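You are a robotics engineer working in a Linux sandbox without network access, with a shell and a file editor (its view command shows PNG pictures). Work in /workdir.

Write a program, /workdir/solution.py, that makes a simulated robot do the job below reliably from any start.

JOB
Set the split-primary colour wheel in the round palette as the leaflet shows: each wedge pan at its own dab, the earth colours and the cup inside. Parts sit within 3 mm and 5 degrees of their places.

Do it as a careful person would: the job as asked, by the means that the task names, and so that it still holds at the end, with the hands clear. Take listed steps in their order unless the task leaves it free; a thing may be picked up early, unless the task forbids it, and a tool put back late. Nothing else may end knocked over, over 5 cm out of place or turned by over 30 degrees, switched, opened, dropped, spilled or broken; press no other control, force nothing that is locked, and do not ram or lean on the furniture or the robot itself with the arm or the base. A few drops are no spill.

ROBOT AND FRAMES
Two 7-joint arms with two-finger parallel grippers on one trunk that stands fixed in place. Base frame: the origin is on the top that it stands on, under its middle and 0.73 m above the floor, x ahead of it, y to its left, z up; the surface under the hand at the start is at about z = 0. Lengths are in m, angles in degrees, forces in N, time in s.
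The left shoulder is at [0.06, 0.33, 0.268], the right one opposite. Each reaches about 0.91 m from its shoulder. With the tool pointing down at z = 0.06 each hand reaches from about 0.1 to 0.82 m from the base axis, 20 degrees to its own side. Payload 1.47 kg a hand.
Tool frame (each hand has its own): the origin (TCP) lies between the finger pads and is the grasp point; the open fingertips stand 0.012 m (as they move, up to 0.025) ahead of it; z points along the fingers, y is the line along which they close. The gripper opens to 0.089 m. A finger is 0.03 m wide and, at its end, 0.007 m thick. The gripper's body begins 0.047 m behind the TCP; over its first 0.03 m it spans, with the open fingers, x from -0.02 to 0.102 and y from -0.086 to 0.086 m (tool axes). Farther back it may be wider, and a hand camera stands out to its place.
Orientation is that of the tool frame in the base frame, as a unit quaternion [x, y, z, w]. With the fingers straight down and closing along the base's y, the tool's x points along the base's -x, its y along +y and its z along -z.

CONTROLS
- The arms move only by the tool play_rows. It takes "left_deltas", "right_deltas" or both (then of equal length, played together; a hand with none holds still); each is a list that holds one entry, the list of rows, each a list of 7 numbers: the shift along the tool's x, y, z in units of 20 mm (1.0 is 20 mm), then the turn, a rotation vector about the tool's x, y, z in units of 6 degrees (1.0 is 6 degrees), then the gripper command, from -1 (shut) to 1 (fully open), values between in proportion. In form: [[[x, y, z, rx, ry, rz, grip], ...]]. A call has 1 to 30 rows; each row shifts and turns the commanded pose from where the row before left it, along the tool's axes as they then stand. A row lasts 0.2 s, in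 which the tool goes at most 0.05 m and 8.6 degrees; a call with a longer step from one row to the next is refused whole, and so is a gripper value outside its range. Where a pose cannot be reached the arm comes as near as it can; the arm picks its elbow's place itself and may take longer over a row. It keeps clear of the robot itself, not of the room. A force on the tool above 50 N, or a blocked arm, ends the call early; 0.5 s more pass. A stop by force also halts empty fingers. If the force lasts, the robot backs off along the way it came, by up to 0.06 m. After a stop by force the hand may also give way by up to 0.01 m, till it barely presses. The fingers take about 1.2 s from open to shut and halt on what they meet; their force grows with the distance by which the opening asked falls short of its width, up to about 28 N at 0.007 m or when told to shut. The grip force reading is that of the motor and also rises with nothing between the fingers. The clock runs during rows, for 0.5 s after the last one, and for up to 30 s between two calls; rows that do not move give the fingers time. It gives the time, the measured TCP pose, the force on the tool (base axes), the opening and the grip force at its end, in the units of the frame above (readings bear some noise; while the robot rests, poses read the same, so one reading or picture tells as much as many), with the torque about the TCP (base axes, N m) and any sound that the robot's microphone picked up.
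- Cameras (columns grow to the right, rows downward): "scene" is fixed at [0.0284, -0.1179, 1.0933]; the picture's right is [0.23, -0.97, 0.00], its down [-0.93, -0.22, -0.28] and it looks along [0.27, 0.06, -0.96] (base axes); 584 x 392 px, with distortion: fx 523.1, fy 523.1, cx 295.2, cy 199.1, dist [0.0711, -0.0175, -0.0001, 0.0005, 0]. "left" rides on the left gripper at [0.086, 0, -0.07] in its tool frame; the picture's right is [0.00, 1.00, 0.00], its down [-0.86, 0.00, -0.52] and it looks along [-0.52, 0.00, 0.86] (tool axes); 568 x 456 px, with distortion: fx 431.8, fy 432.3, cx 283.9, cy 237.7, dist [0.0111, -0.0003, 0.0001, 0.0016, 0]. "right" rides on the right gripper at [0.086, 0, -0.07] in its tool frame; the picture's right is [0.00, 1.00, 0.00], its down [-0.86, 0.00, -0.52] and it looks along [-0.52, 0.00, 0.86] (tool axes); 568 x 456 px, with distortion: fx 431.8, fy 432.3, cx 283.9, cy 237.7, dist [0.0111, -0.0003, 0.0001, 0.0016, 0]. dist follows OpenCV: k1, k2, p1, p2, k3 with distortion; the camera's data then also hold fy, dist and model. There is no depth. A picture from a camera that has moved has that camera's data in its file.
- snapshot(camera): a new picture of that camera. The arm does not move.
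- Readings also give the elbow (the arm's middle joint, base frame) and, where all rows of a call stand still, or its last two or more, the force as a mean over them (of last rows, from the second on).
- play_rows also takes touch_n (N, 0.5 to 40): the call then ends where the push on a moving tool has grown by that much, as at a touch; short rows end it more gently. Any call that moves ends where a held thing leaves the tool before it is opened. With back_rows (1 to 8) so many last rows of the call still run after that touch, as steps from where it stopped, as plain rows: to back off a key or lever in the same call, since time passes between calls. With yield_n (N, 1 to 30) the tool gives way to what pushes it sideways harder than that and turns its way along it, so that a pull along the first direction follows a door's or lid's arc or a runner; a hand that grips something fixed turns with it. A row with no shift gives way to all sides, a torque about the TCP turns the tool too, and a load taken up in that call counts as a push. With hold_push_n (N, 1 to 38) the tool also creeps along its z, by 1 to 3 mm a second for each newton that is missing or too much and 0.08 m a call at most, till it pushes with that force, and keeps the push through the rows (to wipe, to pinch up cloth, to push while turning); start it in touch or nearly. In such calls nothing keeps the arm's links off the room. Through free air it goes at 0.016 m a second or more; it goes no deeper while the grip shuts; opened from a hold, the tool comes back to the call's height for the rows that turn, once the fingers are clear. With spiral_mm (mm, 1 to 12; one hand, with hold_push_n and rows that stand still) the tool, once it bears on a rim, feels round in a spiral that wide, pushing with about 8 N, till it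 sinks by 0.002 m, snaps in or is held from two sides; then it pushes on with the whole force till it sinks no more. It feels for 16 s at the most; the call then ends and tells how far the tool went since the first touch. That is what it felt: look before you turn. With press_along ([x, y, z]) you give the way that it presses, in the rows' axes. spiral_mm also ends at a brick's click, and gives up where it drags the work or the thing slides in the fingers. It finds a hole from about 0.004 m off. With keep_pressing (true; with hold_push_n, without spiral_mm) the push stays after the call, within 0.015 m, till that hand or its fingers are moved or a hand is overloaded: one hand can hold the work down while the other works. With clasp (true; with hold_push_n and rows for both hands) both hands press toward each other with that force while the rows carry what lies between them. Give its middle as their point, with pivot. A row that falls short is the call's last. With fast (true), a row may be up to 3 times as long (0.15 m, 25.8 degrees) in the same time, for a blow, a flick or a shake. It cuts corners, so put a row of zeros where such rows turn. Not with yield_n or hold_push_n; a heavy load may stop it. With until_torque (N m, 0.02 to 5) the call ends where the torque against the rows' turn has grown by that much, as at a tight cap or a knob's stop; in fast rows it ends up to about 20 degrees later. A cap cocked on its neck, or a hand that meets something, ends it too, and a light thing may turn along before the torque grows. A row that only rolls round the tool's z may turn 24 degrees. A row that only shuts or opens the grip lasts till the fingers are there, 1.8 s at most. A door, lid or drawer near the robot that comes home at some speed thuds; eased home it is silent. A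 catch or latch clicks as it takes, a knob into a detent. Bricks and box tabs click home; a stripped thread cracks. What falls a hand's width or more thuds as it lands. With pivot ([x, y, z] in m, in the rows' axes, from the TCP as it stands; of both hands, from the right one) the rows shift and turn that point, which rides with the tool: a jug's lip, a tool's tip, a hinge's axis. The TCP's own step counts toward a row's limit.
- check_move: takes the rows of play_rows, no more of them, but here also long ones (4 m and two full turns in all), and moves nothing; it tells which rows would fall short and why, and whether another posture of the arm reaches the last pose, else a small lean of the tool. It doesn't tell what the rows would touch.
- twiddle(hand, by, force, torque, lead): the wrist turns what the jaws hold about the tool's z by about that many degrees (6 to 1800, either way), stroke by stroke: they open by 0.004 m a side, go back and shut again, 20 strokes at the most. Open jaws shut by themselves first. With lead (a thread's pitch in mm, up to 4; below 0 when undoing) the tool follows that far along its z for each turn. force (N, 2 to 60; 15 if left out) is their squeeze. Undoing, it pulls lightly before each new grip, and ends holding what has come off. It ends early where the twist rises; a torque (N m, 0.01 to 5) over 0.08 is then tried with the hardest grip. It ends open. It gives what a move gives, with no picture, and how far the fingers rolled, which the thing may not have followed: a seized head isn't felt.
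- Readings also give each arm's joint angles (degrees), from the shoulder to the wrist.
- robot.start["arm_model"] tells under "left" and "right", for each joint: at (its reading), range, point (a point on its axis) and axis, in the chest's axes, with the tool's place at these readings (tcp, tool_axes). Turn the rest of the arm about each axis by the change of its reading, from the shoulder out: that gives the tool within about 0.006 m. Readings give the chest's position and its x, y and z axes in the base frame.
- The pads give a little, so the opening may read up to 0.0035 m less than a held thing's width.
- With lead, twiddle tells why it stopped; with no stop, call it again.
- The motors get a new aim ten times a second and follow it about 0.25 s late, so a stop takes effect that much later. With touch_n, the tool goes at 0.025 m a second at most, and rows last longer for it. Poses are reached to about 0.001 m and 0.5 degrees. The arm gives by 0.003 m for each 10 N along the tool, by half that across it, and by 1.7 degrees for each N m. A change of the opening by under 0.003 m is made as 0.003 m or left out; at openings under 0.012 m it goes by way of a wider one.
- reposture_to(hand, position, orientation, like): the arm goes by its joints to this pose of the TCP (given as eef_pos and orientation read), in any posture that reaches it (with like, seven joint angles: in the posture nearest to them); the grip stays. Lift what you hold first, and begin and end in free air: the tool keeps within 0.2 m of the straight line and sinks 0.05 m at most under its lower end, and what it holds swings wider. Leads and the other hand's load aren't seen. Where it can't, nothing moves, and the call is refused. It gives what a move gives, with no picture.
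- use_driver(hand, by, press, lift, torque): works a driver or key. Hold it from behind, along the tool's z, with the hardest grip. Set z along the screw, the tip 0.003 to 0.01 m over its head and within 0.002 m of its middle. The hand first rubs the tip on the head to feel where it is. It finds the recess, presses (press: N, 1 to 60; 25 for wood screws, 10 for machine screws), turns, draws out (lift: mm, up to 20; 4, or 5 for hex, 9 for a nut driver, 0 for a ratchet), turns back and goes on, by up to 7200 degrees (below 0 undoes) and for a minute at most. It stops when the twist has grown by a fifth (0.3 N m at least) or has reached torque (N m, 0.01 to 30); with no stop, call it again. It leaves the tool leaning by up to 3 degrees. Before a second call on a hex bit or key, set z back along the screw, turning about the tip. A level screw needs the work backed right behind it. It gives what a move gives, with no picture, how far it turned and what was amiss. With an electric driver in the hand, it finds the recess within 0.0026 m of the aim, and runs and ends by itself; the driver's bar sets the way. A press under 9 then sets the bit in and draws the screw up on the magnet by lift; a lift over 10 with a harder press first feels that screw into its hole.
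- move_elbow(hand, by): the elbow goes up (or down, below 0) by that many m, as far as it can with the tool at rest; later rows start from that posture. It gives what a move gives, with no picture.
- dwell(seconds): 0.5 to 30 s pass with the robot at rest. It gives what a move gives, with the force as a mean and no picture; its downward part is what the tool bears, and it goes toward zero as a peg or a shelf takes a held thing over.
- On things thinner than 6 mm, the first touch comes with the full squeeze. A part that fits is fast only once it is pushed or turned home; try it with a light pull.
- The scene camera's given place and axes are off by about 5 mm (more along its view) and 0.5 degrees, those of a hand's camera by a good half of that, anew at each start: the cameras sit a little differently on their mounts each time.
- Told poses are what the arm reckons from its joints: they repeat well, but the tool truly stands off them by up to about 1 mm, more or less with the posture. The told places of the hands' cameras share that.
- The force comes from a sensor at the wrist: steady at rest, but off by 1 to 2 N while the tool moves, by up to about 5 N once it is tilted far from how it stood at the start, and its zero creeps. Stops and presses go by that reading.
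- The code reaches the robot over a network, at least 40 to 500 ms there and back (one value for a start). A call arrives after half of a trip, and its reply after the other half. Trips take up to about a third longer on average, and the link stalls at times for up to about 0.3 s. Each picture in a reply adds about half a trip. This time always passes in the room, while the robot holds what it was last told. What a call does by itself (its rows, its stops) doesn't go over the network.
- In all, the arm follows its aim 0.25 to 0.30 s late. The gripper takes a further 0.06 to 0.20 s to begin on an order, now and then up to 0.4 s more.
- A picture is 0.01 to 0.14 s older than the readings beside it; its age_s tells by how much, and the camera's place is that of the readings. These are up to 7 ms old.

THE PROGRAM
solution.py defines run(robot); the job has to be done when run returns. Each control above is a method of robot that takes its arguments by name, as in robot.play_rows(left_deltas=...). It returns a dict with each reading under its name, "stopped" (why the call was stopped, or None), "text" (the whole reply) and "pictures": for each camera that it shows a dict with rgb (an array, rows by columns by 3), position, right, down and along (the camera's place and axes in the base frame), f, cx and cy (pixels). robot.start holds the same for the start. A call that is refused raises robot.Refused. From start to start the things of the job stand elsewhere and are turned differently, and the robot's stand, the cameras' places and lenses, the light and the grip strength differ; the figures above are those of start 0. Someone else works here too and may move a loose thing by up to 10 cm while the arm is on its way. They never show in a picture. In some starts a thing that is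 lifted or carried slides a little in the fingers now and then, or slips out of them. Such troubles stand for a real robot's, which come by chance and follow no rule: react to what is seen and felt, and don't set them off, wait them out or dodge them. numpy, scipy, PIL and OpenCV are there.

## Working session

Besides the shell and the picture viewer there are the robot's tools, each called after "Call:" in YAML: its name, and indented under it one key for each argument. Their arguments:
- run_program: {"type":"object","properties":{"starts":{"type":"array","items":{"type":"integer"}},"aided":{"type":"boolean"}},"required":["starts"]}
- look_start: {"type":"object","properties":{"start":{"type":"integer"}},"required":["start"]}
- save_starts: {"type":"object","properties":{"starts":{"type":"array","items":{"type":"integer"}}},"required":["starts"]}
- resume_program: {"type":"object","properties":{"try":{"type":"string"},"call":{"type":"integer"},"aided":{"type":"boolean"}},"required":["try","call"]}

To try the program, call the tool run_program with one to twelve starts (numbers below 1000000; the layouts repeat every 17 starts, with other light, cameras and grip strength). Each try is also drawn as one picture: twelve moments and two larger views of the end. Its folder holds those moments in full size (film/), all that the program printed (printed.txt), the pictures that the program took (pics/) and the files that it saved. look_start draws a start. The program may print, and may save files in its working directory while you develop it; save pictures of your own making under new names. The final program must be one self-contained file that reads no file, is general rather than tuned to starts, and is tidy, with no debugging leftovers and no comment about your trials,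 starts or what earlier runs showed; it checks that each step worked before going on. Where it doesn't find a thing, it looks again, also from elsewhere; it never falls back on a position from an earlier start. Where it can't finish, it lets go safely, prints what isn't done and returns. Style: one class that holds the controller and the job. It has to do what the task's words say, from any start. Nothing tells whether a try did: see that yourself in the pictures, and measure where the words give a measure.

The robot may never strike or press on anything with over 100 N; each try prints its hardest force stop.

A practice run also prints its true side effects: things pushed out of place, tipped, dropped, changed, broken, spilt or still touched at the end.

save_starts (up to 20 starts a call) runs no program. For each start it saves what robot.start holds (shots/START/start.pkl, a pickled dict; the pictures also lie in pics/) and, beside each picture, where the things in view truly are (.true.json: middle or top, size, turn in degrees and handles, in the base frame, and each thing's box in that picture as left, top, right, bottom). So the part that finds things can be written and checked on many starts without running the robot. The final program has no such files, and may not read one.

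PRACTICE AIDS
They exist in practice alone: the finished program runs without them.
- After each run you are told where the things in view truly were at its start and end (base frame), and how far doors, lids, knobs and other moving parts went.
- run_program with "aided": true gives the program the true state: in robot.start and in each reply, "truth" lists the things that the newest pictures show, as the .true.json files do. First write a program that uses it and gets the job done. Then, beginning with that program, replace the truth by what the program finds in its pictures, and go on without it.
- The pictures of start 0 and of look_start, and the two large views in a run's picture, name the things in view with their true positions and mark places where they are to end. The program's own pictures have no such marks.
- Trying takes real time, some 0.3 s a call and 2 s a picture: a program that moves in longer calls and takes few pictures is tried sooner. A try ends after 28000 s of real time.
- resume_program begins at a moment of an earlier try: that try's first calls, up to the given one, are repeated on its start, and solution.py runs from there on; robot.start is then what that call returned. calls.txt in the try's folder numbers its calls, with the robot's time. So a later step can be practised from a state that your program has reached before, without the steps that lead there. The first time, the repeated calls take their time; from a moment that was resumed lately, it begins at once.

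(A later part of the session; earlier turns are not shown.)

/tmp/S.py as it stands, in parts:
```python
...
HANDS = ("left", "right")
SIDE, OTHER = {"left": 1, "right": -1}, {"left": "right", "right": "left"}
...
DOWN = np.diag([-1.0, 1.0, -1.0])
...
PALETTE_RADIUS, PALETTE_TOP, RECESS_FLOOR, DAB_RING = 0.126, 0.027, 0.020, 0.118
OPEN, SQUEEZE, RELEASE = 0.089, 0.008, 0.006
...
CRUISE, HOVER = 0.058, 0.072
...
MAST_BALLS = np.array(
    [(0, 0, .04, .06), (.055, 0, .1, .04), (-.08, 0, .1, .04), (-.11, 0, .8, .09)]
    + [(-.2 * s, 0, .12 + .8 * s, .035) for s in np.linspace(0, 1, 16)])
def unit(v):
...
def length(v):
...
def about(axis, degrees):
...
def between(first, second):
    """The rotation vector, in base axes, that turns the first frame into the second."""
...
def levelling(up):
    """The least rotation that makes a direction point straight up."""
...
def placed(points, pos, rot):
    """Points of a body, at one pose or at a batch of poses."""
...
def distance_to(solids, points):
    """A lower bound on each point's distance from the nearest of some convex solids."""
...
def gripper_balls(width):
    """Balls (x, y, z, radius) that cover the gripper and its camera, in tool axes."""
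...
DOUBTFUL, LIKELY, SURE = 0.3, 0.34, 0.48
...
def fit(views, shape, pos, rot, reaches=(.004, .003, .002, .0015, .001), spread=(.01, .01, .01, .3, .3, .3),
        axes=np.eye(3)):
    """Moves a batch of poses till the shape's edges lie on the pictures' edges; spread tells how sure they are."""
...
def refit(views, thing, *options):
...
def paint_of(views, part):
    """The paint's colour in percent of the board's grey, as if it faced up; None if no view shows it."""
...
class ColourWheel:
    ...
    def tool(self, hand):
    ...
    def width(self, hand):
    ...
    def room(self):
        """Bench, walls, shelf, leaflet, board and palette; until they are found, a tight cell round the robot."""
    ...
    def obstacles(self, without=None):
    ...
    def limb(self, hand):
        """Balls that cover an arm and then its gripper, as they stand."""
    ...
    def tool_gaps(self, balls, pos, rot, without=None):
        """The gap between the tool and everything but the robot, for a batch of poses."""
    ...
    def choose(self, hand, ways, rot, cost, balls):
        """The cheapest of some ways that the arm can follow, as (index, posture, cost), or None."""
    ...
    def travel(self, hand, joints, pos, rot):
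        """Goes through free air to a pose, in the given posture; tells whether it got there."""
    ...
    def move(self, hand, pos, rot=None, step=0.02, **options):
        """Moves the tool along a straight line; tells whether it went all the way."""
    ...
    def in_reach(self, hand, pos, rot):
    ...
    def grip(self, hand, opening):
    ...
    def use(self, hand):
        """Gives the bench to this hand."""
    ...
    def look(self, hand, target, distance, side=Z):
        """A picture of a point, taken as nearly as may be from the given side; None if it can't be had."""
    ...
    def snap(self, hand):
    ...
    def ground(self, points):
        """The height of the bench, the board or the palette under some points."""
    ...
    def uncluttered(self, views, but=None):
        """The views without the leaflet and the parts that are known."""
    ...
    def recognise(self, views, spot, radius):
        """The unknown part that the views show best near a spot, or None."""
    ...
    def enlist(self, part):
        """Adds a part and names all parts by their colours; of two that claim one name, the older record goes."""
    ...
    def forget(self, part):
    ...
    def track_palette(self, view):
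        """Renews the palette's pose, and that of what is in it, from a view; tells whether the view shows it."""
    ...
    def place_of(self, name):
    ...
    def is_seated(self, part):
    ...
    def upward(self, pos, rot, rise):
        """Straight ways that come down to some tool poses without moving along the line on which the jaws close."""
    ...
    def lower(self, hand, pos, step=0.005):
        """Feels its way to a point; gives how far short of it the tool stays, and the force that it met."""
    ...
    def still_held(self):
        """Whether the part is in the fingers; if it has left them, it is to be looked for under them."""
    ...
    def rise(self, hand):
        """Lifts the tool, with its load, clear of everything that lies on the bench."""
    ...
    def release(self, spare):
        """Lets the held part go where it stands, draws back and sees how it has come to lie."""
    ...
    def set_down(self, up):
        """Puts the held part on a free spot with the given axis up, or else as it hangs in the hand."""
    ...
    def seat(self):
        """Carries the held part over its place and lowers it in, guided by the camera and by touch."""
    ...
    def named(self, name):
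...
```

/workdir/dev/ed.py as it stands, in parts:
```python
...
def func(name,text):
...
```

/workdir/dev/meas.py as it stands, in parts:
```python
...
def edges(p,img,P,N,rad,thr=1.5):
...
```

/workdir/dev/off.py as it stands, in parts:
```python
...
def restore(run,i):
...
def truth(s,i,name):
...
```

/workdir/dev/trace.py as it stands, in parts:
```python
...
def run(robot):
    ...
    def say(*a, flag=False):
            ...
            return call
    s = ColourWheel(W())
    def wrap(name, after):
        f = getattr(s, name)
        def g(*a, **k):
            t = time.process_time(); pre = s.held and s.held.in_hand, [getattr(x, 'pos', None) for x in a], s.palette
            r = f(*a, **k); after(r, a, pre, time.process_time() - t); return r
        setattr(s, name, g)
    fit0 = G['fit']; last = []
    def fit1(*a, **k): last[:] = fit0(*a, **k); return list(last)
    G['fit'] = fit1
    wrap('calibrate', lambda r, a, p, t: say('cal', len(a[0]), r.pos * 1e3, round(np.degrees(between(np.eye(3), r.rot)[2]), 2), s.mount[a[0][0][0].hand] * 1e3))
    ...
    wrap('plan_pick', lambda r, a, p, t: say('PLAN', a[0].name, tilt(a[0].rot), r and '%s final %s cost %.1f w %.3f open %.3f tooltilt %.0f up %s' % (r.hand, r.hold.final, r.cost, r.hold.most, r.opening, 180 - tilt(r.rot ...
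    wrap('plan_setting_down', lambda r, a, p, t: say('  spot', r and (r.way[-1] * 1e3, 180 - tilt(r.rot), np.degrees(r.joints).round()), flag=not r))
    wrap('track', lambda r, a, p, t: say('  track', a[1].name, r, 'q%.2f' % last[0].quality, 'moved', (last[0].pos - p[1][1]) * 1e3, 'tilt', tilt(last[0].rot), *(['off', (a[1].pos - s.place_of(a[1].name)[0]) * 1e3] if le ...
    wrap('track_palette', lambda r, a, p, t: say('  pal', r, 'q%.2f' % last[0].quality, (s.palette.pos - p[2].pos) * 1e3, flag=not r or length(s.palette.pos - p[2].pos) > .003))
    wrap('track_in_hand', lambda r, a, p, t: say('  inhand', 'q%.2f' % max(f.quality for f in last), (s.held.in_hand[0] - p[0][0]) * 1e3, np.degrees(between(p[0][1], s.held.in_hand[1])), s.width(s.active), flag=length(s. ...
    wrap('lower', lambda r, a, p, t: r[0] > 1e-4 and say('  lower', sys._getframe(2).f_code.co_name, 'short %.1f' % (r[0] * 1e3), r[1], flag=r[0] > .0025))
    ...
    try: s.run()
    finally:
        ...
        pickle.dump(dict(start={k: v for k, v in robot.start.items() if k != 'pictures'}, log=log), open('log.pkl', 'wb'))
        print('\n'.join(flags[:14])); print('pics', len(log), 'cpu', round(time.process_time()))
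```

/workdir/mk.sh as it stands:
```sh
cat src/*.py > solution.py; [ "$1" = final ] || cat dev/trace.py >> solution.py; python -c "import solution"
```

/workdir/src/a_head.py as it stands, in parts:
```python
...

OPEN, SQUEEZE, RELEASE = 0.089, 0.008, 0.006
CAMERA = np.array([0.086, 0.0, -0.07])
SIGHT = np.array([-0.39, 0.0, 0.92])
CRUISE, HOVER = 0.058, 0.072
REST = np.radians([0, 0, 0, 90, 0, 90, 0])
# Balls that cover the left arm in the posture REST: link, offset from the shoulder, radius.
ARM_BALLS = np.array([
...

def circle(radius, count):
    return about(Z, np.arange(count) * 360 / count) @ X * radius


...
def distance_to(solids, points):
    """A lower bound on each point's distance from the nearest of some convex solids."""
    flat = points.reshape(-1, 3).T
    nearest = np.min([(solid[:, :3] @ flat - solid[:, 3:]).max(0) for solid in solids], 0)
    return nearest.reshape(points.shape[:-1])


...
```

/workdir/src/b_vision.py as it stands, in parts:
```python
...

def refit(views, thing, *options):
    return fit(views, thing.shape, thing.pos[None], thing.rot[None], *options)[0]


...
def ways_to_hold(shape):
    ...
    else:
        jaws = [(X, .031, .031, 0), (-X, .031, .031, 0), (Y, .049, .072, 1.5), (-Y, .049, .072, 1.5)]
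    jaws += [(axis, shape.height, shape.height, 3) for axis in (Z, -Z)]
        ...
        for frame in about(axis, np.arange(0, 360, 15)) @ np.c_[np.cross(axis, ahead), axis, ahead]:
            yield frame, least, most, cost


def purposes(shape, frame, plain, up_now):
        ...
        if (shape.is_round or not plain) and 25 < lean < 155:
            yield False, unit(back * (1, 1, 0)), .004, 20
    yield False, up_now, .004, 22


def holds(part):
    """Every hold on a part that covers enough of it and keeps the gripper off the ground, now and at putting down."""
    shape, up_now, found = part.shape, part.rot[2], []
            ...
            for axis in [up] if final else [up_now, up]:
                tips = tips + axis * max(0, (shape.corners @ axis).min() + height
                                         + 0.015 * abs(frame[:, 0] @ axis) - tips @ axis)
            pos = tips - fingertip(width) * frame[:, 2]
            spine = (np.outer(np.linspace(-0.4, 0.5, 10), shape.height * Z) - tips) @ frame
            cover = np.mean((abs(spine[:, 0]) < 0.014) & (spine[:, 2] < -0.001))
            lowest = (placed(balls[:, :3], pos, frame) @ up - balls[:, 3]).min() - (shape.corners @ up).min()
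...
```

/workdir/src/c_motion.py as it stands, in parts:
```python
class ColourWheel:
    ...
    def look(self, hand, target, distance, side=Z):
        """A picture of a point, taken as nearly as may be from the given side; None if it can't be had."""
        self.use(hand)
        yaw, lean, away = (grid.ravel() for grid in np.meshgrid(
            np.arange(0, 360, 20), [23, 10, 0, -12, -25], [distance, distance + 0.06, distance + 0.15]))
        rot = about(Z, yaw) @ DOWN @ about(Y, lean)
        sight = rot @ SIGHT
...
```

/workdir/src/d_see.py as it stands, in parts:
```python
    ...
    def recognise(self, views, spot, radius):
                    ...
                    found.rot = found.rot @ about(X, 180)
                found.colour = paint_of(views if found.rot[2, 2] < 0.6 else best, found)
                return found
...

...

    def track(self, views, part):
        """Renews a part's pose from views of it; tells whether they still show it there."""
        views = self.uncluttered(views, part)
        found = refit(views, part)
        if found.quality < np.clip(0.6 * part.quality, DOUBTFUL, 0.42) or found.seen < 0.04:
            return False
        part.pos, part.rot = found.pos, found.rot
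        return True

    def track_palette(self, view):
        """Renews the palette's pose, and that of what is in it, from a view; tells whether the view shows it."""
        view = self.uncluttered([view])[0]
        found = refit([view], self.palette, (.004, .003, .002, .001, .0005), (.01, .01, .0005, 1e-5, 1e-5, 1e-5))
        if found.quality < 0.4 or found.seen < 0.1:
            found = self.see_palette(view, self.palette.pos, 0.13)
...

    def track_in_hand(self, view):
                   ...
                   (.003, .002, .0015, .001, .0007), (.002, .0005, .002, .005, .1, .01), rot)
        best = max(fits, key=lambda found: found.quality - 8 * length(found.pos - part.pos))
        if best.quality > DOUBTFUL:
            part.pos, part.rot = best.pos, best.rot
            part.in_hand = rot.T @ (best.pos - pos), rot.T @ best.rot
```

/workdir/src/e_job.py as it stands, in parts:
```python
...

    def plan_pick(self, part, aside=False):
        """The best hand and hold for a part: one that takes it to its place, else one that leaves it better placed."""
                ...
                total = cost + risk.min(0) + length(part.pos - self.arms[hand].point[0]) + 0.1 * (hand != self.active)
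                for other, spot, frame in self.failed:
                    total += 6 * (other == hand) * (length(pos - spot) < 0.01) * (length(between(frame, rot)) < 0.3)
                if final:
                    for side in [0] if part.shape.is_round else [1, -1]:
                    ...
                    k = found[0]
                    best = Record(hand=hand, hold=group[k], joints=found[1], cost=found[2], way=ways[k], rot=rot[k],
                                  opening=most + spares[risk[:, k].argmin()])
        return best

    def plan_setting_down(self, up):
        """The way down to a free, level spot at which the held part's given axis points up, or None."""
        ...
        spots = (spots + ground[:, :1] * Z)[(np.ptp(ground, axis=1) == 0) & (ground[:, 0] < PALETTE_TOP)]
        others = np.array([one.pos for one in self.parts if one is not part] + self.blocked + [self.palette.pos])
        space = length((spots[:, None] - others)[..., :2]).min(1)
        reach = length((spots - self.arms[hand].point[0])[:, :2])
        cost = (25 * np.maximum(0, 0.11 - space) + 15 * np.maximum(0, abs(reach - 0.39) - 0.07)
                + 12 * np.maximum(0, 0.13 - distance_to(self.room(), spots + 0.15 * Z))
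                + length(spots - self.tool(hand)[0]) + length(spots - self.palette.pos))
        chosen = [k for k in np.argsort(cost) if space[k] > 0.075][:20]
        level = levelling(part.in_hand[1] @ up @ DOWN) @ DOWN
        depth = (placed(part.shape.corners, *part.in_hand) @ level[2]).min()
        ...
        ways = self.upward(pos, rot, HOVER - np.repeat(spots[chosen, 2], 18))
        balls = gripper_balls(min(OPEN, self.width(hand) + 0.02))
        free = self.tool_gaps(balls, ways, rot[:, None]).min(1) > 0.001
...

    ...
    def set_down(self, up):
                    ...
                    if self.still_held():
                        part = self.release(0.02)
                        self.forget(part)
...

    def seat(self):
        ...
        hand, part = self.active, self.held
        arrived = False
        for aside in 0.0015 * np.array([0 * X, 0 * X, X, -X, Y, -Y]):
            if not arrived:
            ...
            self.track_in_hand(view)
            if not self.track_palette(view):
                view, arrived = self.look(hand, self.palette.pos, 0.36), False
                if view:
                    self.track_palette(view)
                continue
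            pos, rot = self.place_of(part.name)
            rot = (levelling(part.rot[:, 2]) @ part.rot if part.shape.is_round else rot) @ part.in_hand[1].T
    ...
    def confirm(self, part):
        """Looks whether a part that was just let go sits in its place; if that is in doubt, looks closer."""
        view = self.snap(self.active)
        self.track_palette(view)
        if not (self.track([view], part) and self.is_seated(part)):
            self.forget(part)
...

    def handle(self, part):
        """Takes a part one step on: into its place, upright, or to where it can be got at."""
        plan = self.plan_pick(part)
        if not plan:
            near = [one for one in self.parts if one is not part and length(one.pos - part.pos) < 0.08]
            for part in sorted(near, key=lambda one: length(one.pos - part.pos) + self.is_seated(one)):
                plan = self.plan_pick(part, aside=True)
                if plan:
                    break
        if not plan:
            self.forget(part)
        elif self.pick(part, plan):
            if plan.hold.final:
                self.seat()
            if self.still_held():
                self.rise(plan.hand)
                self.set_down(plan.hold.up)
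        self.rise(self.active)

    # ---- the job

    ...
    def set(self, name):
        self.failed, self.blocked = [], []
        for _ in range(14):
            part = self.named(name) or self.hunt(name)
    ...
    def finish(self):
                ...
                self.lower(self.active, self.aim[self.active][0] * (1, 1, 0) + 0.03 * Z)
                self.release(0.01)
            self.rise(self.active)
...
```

View /workdir/v/a.png

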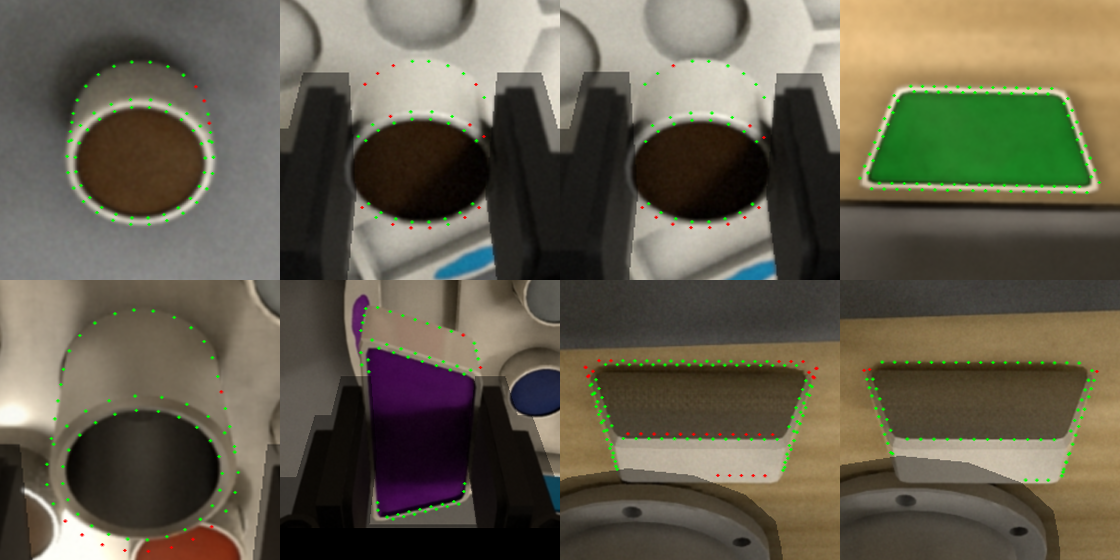

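```bash
cd /workdir && python - <<'E'
from dev.ed import *
sub("(Y, .049, .072, 1.5), (-Y, .049, .072, 1.5)]","(Y, .049, .072, 16), (-Y, .049, .072, 16)]")
sub('''            yield False, unit(back * (1, 1, 0)), .004, 20
''','''            yield False, unit(back * (1, 1, 0)), .004, 20
        if lean < 35:
            yield False, Z, shape.height - 0.007, 13
    elif shape.kind != "cup":
        yield False, unit(back + 1.1 * Z), .002, 11
''')
sub('''                tips = tips + axis * max(0, (shape.corners @ axis).min() + height
                                         + 0.015 * abs(frame[:, 0] @ axis) - tips @ axis)
''','''                way = axis - frame[:, 1] * (frame[:, 1] @ axis)
                dip = abs(axis @ frame) @ (0.015, 0.007 + (width + LET_GO) / 2, 0)
                tips = tips + way * max(0, (shape.corners @ axis).min() + height + dip - tips @ axis) / (way @ axis)
''')
sub('''            spine = (np.outer(np.linspace(-0.4, 0.5, 10), shape.height * Z) - tips) @ frame
''','''            span = shape.height * Z if abs(frame[2, 1]) < 0.5 else -0.03 * frame[:, 2]
            spine = (np.outer(np.linspace(-0.4, 0.5, 10), span) - tips) @ frame
''')
sub("OPEN, SQUEEZE, RELEASE = 0.089, 0.008, 0.006","OPEN, SQUEEZE, RELEASE, LET_GO = 0.089, 0.008, 0.006, 0.012")
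sub("self.width(hand) + 0.02))","self.width(hand) + LET_GO))")
sub("self.release(0.02)","self.release(LET_GO)")
sub("self.release(0.01)","self.release(LET_GO)")
sub('''        others = np.array([one.pos for one in self.parts if one is not part] + self.blocked + [self.palette.pos])
        space = length((spots[:, None] - others)[..., :2]).min(1)
        reach = length((spots - self.arms[hand].point[0])[:, :2])
        cost = (25 * np.maximum(0, 0.11 - space) + 15 * np.maximum(0, abs(reach - 0.39) - 0.07)
                + 12 * np.maximum(0, 0.13 - distance_to(self.room(), spots + 0.15 * Z))
                + length(spots - self.tool(hand)[0]) + length(spots - self.palette.pos))
        chosen = [k for k in np.argsort(cost) if space[k] > 0.075][:20]
''','''        space = nearest(spots, [one.pos for one in self.parts + [self.palette] if one is not part] + self.blocked)
        cost = self.awkwardness(hand, spots) + 25 * np.maximum(0, 0.11 - space) + length(spots - self.tool(hand)[0])
        chosen = [k for k in np.argsort(cost) if space[k] > 0.075][:20]
''')
sub('''    def plan_setting_down(''','''    def awkwardness(self, hand, spots):
        """How ill some spots on the bench suit this hand for taking a part up."""
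        reach = nearest(spots, [self.arms[hand].point[0]])
        posts = nearest(spots, [self.arms[OTHER[hand]].point[0], MAST_BALLS[0, :3]])
        return (15 * np.maximum(0, abs(reach - 0.39) - 0.07) + 20 * np.maximum(0, 0.27 - posts)
                + 15 * np.maximum(0, 0.14 - distance_to(self.room(), spots * (1, 1, 0) + 0.17 * Z))
                + length(spots - self.palette.pos))

    def plan_shove(self, part):
        """The best hand and way to push a part, with shut fingers, toward where it is easier to take; or None."""
        outline, others = placed(part.shape.edges[:, :3], part.pos, part.rot), self.obstacles(part)
        bottom, top = outline[:, 2].min(), outline[:, 2].max()
        free = [ahead for ahead in circle(1, 16)
                if distance_to(others, outline + 0.004 * Z + np.outer((.02, .04, .06), ahead)[:, None]).min() > 0]
        if not free:
            return None
        index, height, yaw, lean, spin = (grid.ravel() for grid in np.meshgrid(
            range(len(free)), (bottom + 0.004, top - 0.006), range(0, 360, 45), (15, 30, 45), range(0, 360, 45)))
        ahead, balls = np.array(free)[index], gripper_balls(0)
        rot = about(Z, yaw) @ about(Y, lean) @ about(Z, spin) @ DOWN
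        centres = placed(balls[:, :3], 0 * Z, rot)
        lift = height - (centres[..., 2] - balls[:, 3]).min(1)
        front = np.where(centres[..., 2] + lift[:, None] < top, np.einsum("nba,na->nb", centres, ahead) + balls[:, 3], -1)
        leading = front > front.max(1, keepdims=True) - 0.003
        touch = (centres * leading[..., None]).sum(1) / leading.sum(1, keepdims=True)
        behind = ((outline - part.pos) @ ahead.T).min(0) - 0.013
        first = (part.pos + behind[:, None] * ahead - touch) * (1, 1, 0) + lift[:, None] * Z
        ways = np.hstack([self.upward(first, rot, HOVER - height), first[:, None] + ahead[:, None] * [[.03], [.06]]])
        gap = np.minimum(self.tool_gaps(balls, ways[:, :3], rot[:, None]).min(1),
                         self.tool_gaps(balls, ways[:, 3:], rot[:, None], part).min(1))
        cost = np.where(gap > 0.001, 30 * height + lean / 200 + 0.3 / leading.sum(1), np.inf)
        plans = []
        for hand in HANDS:
            total = cost + self.awkwardness(hand, part.pos + 0.05 * ahead) + self.setbacks(hand, ways[:, -1], rot)
            found = self.choose(hand, ways, rot, total, balls)
            if found:
                plans.append(Record(hand=hand, joints=found[1], cost=found[2], way=ways[found[0]], rot=rot[found[0]],
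                                    opening=0))
        return min(plans, key=lambda plan: plan.cost, default=None)

    def plan_setting_down(''')
sub('''                for other, spot, frame in self.failed:
                    total += 6 * (other == hand) * (length(pos - spot) < 0.01) * (length(between(frame, rot)) < 0.3)
''','''                total += self.setbacks(hand, pos, rot)
''')
sub('''    def plan_pick(''','''    def setbacks(self, hand, pos, rot):
        """A cost for tool poses like those that have just failed."""
        return sum(6 * (length(pos - spot) < 0.01) * (length(between(frame, rot)) < 0.3)
                   for other, spot, frame in self.failed if other == hand)

    def plan_pick(''')
sub('''def circle(''','''def nearest(points, others):
    """Each point's distance from the nearest of some others, as seen from above."""
    return length((points[:, None] - np.array(others))[..., :2]).min(1)


def circle(''')
func('pick','''
    def approach(self, part, plan):
        """Goes to the start of a planned way and looks whether the part still lies as it did."""
        self.use(plan.hand)
        self.failed.append((plan.hand, plan.way[-1], plan.rot))
        self.grip(plan.hand, plan.opening)
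        if not self.travel(plan.hand, plan.joints, plan.way[0], plan.rot):
            return False
        if self.track([self.snap(plan.hand)], part):
            return True
        self.failed.pop()
        self.forget(part)
        return False

    def shove(self, part, plan):
        hand = plan.hand
        if self.approach(part, plan) and self.in_reach(hand, plan.way[2], plan.rot):
            if self.lower(hand, plan.way[2])[0] < 0.002:
                self.lower(hand, plan.way[-1], 0.004)
            self.rise(hand)
            self.forget(part)

    def pick(self, part, plan):
        """Takes a part up; tells whether it is in the hand."""
        hand, hold = plan.hand, plan.hold
        if not self.approach(part, plan):
            return False
        pos, rot = part.pos + part.rot @ hold.pos, part.rot @ hold.rot
        above = pos + 0.6 * (plan.way[0] - plan.way[-1])
        if not (self.in_reach(hand, pos, rot) and self.move(hand, above, rot, touch_n=8)):
            return False
        if self.lower(hand, pos)[0] < 0.002:
            self.grip(hand, hold.least - SQUEEZE)
            if hold.least - 0.004 < self.width(hand) < hold.most + 0.003:
                tool_pos, tool_rot = self.tool(hand)
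                part.in_hand = tool_rot.T @ (part.pos - tool_pos) * (1, 0, 1), hold.rot.T
                self.held = part
                self.rise(hand)
                return self.still_held() and bool(self.failed.pop())
            self.grip(hand, plan.opening)
        self.rise(hand)
        self.forget(part)
        return False
''')
func('handle','''
    def handle(self, part):
        """Takes the work on a part one step on: it goes into its place, or upright, or it is made easier to get at."""
        loose = [one for one in self.parts if one is not part and not self.is_seated(one)]
        loose.sort(key=lambda one: length(one.pos - part.pos))
        on_palette = [one for one in loose if self.ground(one.pos) == PALETTE_TOP]
        for one in on_palette + [part] + [one for one in loose if length(one.pos - part.pos) < 0.07]:
            plan = self.plan_pick(one, aside=one is not part)
            if plan:
                if self.pick(one, plan) and plan.hold.final:
                    self.seat()
                self.rise(plan.hand)
                self.set_down(plan.hold.up)
                return
        plan = self.plan_shove(part)
        if plan:
            self.shove(part, plan)
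        else:
            self.forget(part)
''')
func('track','''
    def track(self, views, part):
        """Tells whether some views still show a part as it lay, and corrects its place by the little that it is off."""
        views = self.uncluttered(views, part)
        found = refit(views, part, spread=(.01, .01, 1e-6, 1e-5, 1e-5, .3))
        least = max(np.clip(0.6 * part.quality, DOUBTFUL, 0.42), refit(views, part).quality - 0.2)
        if found.quality < least or found.seen < 0.03 or length(found.pos - part.pos) > 0.003:
            return False
        part.pos, part.rot = found.pos, found.rot
        return True
''')
sub('''def refit(views, thing, *options):
    return fit(views, thing.shape, thing.pos[None], thing.rot[None], *options)[0]''','''def refit(views, thing, **options):
    return fit(views, thing.shape, thing.pos[None], thing.rot[None], **options)[0]''')
sub('''refit([view], self.palette, (.004, .003, .002, .001, .0005), (.01, .01, .0005, 1e-5, 1e-5, 1e-5))
        if found.quality < 0.4 or found.seen < 0.1:''','''refit([view], self.palette, reaches=(.003, .002, .001, .0005), spread=(.01, .01) + (1e-5,) * 4)
        if found.quality < DOUBTFUL or found.seen < 0.1 or length(found.pos - self.palette.pos) > 0.003:''')
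sub('''        best = max(fits, key=lambda found: found.quality - 8 * length(found.pos - part.pos))
        if best.quality > DOUBTFUL:
''','''        best = max(fits, key=lambda found: found.quality - 8 * length(found.pos - part.pos))
        unmoved = refit([view], part, reaches=(.0015, .001, .0007), spread=(.001, .001) + (1e-6,) * 4, axes=rot)
        if best.quality > DOUBTFUL and (best.quality > unmoved.quality + 0.1 or length(unmoved.pos - part.pos) > 0.001):
''')
sub('''        view = self.snap(self.active)
        self.track_palette(view)
        if not (self.track([view], part) and self.is_seated(part)):''','''        part.pos, part.rot = self.place_of(part.name)
        if not (self.track([self.snap(self.active)], part) and self.is_seated(part)):''')
sub('''        arrived = False
        for aside''','''        arrived = looked_round = False
        for aside''')
sub('''            if not self.track_palette(view):
                view, arrived = self.look(hand, self.palette.pos, 0.36), False
                if view:
                    self.track_palette(view)
                continue
''','''            if not (self.track_palette(view) or looked_round):
                view, arrived = self.look(hand, self.palette.pos, 0.36), False
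                looked_round = view and self.track_palette(view)
                continue
''')
sub('''                found.colour = paint_of(views if''','''                flat = self.ground(found.pos) + found.shape.height / 2
                if abs(found.rot[2, 2]) > 0.996 and abs(found.pos[2] - flat) < 0.002:
                    found.pos[2], found.rot = flat, levelling(found.rot[:, 2] * found.rot[2, 2].round()) @ found.rot
                found.colour = paint_of(views if''')
sub('''        self.use(hand)
        yaw, lean, away''','''        self.use(hand)
        if not self.held and self.opening[hand] < OPEN:
            self.grip(hand, OPEN)
        yaw, lean, away''')
t=open('dev/trace.py').read()
t=t.replace("def fit1(*a, **k): last[:] = fit0(*a, **k); return list(last)","def fit1(*a, **k): prev[:] = last; last[:] = fit0(*a, **k); return list(last)").replace("last = []\n","last = []; prev = []\n")
t=t.replace("""'q%.2f' % last[0].quality, 'moved', (last[0].pos - p[1][1]) * 1e3, 'tilt', tilt(last[0].rot),""","""'q%.2f free %.2f' % (prev[0].quality, last[0].quality), 'moved', (prev[0].pos - p[1][1]) * 1e3,""")
t=t.replace("""'q%.2f' % max(f.quality for f in last),""","""'q%.2f free %.2f d%.1f' % (last[0].quality, max(f.quality for f in prev), 1e3 * length(last[0].pos - s.tool(s.active)[0] - s.tool(s.active)[1] @ p[0][0])),""")
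t=t.replace("    wrap('plan_setting_down'","    wrap('plan_shove', lambda r, a, p, t: say('SHOVE', a[0].name, r and (r.hand, r.way[[2, -1]].ravel() * 1e3, 180 - tilt(r.rot)), 'cpu %.1f' % t, flag=True))\n    wrap('plan_setting_down'")
t=t.replace("flags[:14]","flags[:0]")
open('dev/trace.py','w').write(t)
E
sh mk.sh; cat > t5.py <<'E'
from dev.off import *
for R,i,n in (('014_start11',76,'mixed green'),('014_start11',101,'mixed green'),('014_start10',75,'mixed green'),('014_start1',33,'red sienna'),('014_start1',40,'red sienna')):
    s=restore(R,i); s.parked={h:restore(R,j).limb(h) for h in S.HANDS for j in range(20,i) if s.D['log'][j]['hand']!=h and s.D['log'][j-1]['hand']==h} if 0 else s.parked
    for h in S.HANDS:
        r0=s.reading; s.reading=[e for e in s.D['log'] if e['hand']!=h][-1]['reading']; s.parked[h]=s.limb(h); s.reading=r0
    p=s.named(n)
    if not p: p=s.recognise([view(s,j) for j in (100,101,102)],np.array(truth(s,i,n)['centre']),.02); s.enlist(p)
    t=time.time(); r=s.plan_pick(p); print(p.name,r and (r.hand,r.hold.final,r.hold.most,round(r.cost,1),np.degrees(r.joints).round(),r.rot[:,2].round(2),r.hold.up.round(2)),round(time.time()-t,1))
    t=time.time(); r=s.plan_shove(p); print('  shove',r and (r.hand,round(r.cost,1),np.degrees(r.joints).round(),r.rot[:,2].round(2),r.way[[2,-1]].ravel()),round(time.time()-t,1))
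E
/usr/bin/time -f %MkB python t5.py
```

```text
bash: /usr/bin/time: No such file or directory
```

```bash
cd /workdir && echo "import resource; print(resource.getrusage(0).ru_maxrss/1e3,'MB')" >> t5.py; python t5.py
```

```text
mixed green ('left', False, 0.072, np.float64(29.4), array([ 10., -37.,   0., 170.,   3.,  74.,   5.]), array([-0.44,  0.02, -0.9 ]), array([-0.26,  0.  ,  0.97])) 0.8
  shove ('left', np.float64(3.4), array([ -6., -22.,   0., 162.,  -3.,  70.,  86.]), array([-0.5 ,  0.  , -0.87]), array([0.179, 0.359, 0.025, 0.179, 0.299, 0.025])) 8.5
mixed green None 0.9
  shove ('left', np.float64(3.5), array([ -5., -34.,   0., 169.,  -3.,  74.,  -4.]), array([-0.5 ,  0.  , -0.87]), array([0.179, 0.35 , 0.031, 0.179, 0.29 , 0.031])) 6.5
mixed green ('left', False, 0.072, np.float64(28.5), array([  53.,  -15.,    0.,  155.,   28.,   63., -144.]), array([-0.52, -0.01, -0.85]), array([0., 0., 1.])) 1.1
  shove ('right', np.float64(2.9), array([  56.,   17.,    0.,  123.,   38.,   73., -102.]), array([-0.71,  0.  , -0.71]), array([0.143, 0.022, 0.03 , 0.143, 0.082, 0.03 ])) 2.5
red sienna ('right', False, 0.02, np.float64(17.9), array([-58., -46.,   0., 174.,  17.,  78.,  25.]), array([ 0.03,  0.5 , -0.87]), array([0.34, 0.58, 0.74])) 1.8
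  shove ('right', np.float64(3.3), array([ -1., -21.,   0., 161.,  -1.,  70.,  89.]), array([-0.5 ,  0.  , -0.87]), array([ 0.184, -0.335,  0.027,  0.184, -0.395,  0.027])) 7.1
red sienna ('right', False, np.float64(0.029941634813489076), np.float64(21.5), array([ 71.,  15.,   0., 119.,  15.,  72.,  23.]), array([-0.37, -0.31, -0.88]), array([-0.,  1., -0.])) 1.1
  shove ('right', np.float64(3.2), array([ 48.,  17.,   0., 124.,  33.,  75., -61.]), array([-0.71,  0.  , -0.71]), array([0.139, 0.011, 0.025, 0.139, 0.071, 0.025])) 11.1
637.312 MB
```

```bash
cd /workdir && python - <<'E'
from dev.ed import *
sub('''    flat = points.reshape(-1, 3).T
    nearest = np.min([(solid[:, :3] @ flat - solid[:, 3:]).max(0) for solid in solids], 0)
    return nearest.reshape(points.shape[:-1])
''','''    batches = np.array_split(points.reshape(-1, 3).T, 1 + points.size // 30000, axis=1)
    return np.concatenate([np.min([(solid[:, :3] @ batch - solid[:, 3:]).max(0) for solid in solids], 0)
                           for batch in batches]).reshape(points.shape[:-1])
''')
sub('''            yield frame, least, most, cost
''','''            if least == most or frame[2, 2] < -0.6:
                yield frame, least, most, cost
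''')
func('handle','''
    def handle(self, part):
        """Takes the work on a part one step on: it goes into its place, or upright, or it is made easier to get at."""
        loose = [one for one in self.parts if one is not part and not self.is_seated(one)]
        loose.sort(key=lambda one: length(one.pos - part.pos))
        on_palette = [one for one in loose if self.ground(one.pos) == PALETTE_TOP]
        candidates = on_palette + [part] + [one for one in loose if length(one.pos - part.pos) < 0.07]
        plan = next(filter(None, (self.plan_pick(one, aside=one is not part) for one in candidates)), None)
        shove = None if plan and plan.cost < POOR_HOLD else self.plan_shove(part)
        if shove:
            self.shove(part, shove)
        elif not plan:
            self.forget(part)
        elif self.pick(plan.part, plan):
            if plan.hold.final:
                self.seat()
            self.rise(plan.hand)
            self.set_down(plan.hold.up)
''')
sub("best = Record(hand=hand, hold=group[k], joints=found[1], cost=found[2], way=ways[k], rot=rot[k],\n                                  opening=","best = Record(part=part, hand=hand, hold=group[k], joints=found[1], cost=found[2], way=ways[k],\n                                  rot=rot[k], opening=")
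sub("CRUISE, HOVER = 0.058, 0.072\n","CRUISE, HOVER = 0.058, 0.072\nPOOR_HOLD = 31\n")
sub("for _ in range(14):","for _ in range(20):")
E
sh mk.sh; python t5.py | cut -c1-100
```

```text
mixed green ('left', False, 0.072, np.float64(30.5), array([  73.,  -41.,  -69.,  159.,  -23.,   85.
  shove ('left', np.float64(3.4), array([ -6., -22.,   0., 162.,  -3.,  70.,  86.]), array([-0.5 ,  
mixed green None 0.9
  shove ('left', np.float64(3.5), array([ -5., -34.,   0., 169.,  -3.,  74.,  -4.]), array([-0.5 ,  
mixed green ('left', False, 0.072, np.float64(28.6), array([  63.,  -26.,    0.,  162.,   19.,   52.
  shove ('right', np.float64(2.9), array([  56.,   17.,    0.,  123.,   38.,   73., -102.]), array([
red sienna ('right', False, 0.02, np.float64(17.9), array([-58., -46.,   0., 174.,  17.,  78.,  25.]
  shove ('right', np.float64(3.3), array([ -1., -21.,   0., 161.,  -1.,  70.,  89.]), array([-0.5 , 
red sienna ('right', False, np.float64(0.029941634813489076), np.float64(21.5), array([ 71.,  15.,  
  shove ('right', np.float64(3.2), array([ 48.,  17.,   0., 124.,  33.,  75., -61.]), array([-0.71, 
382.444 MB
```

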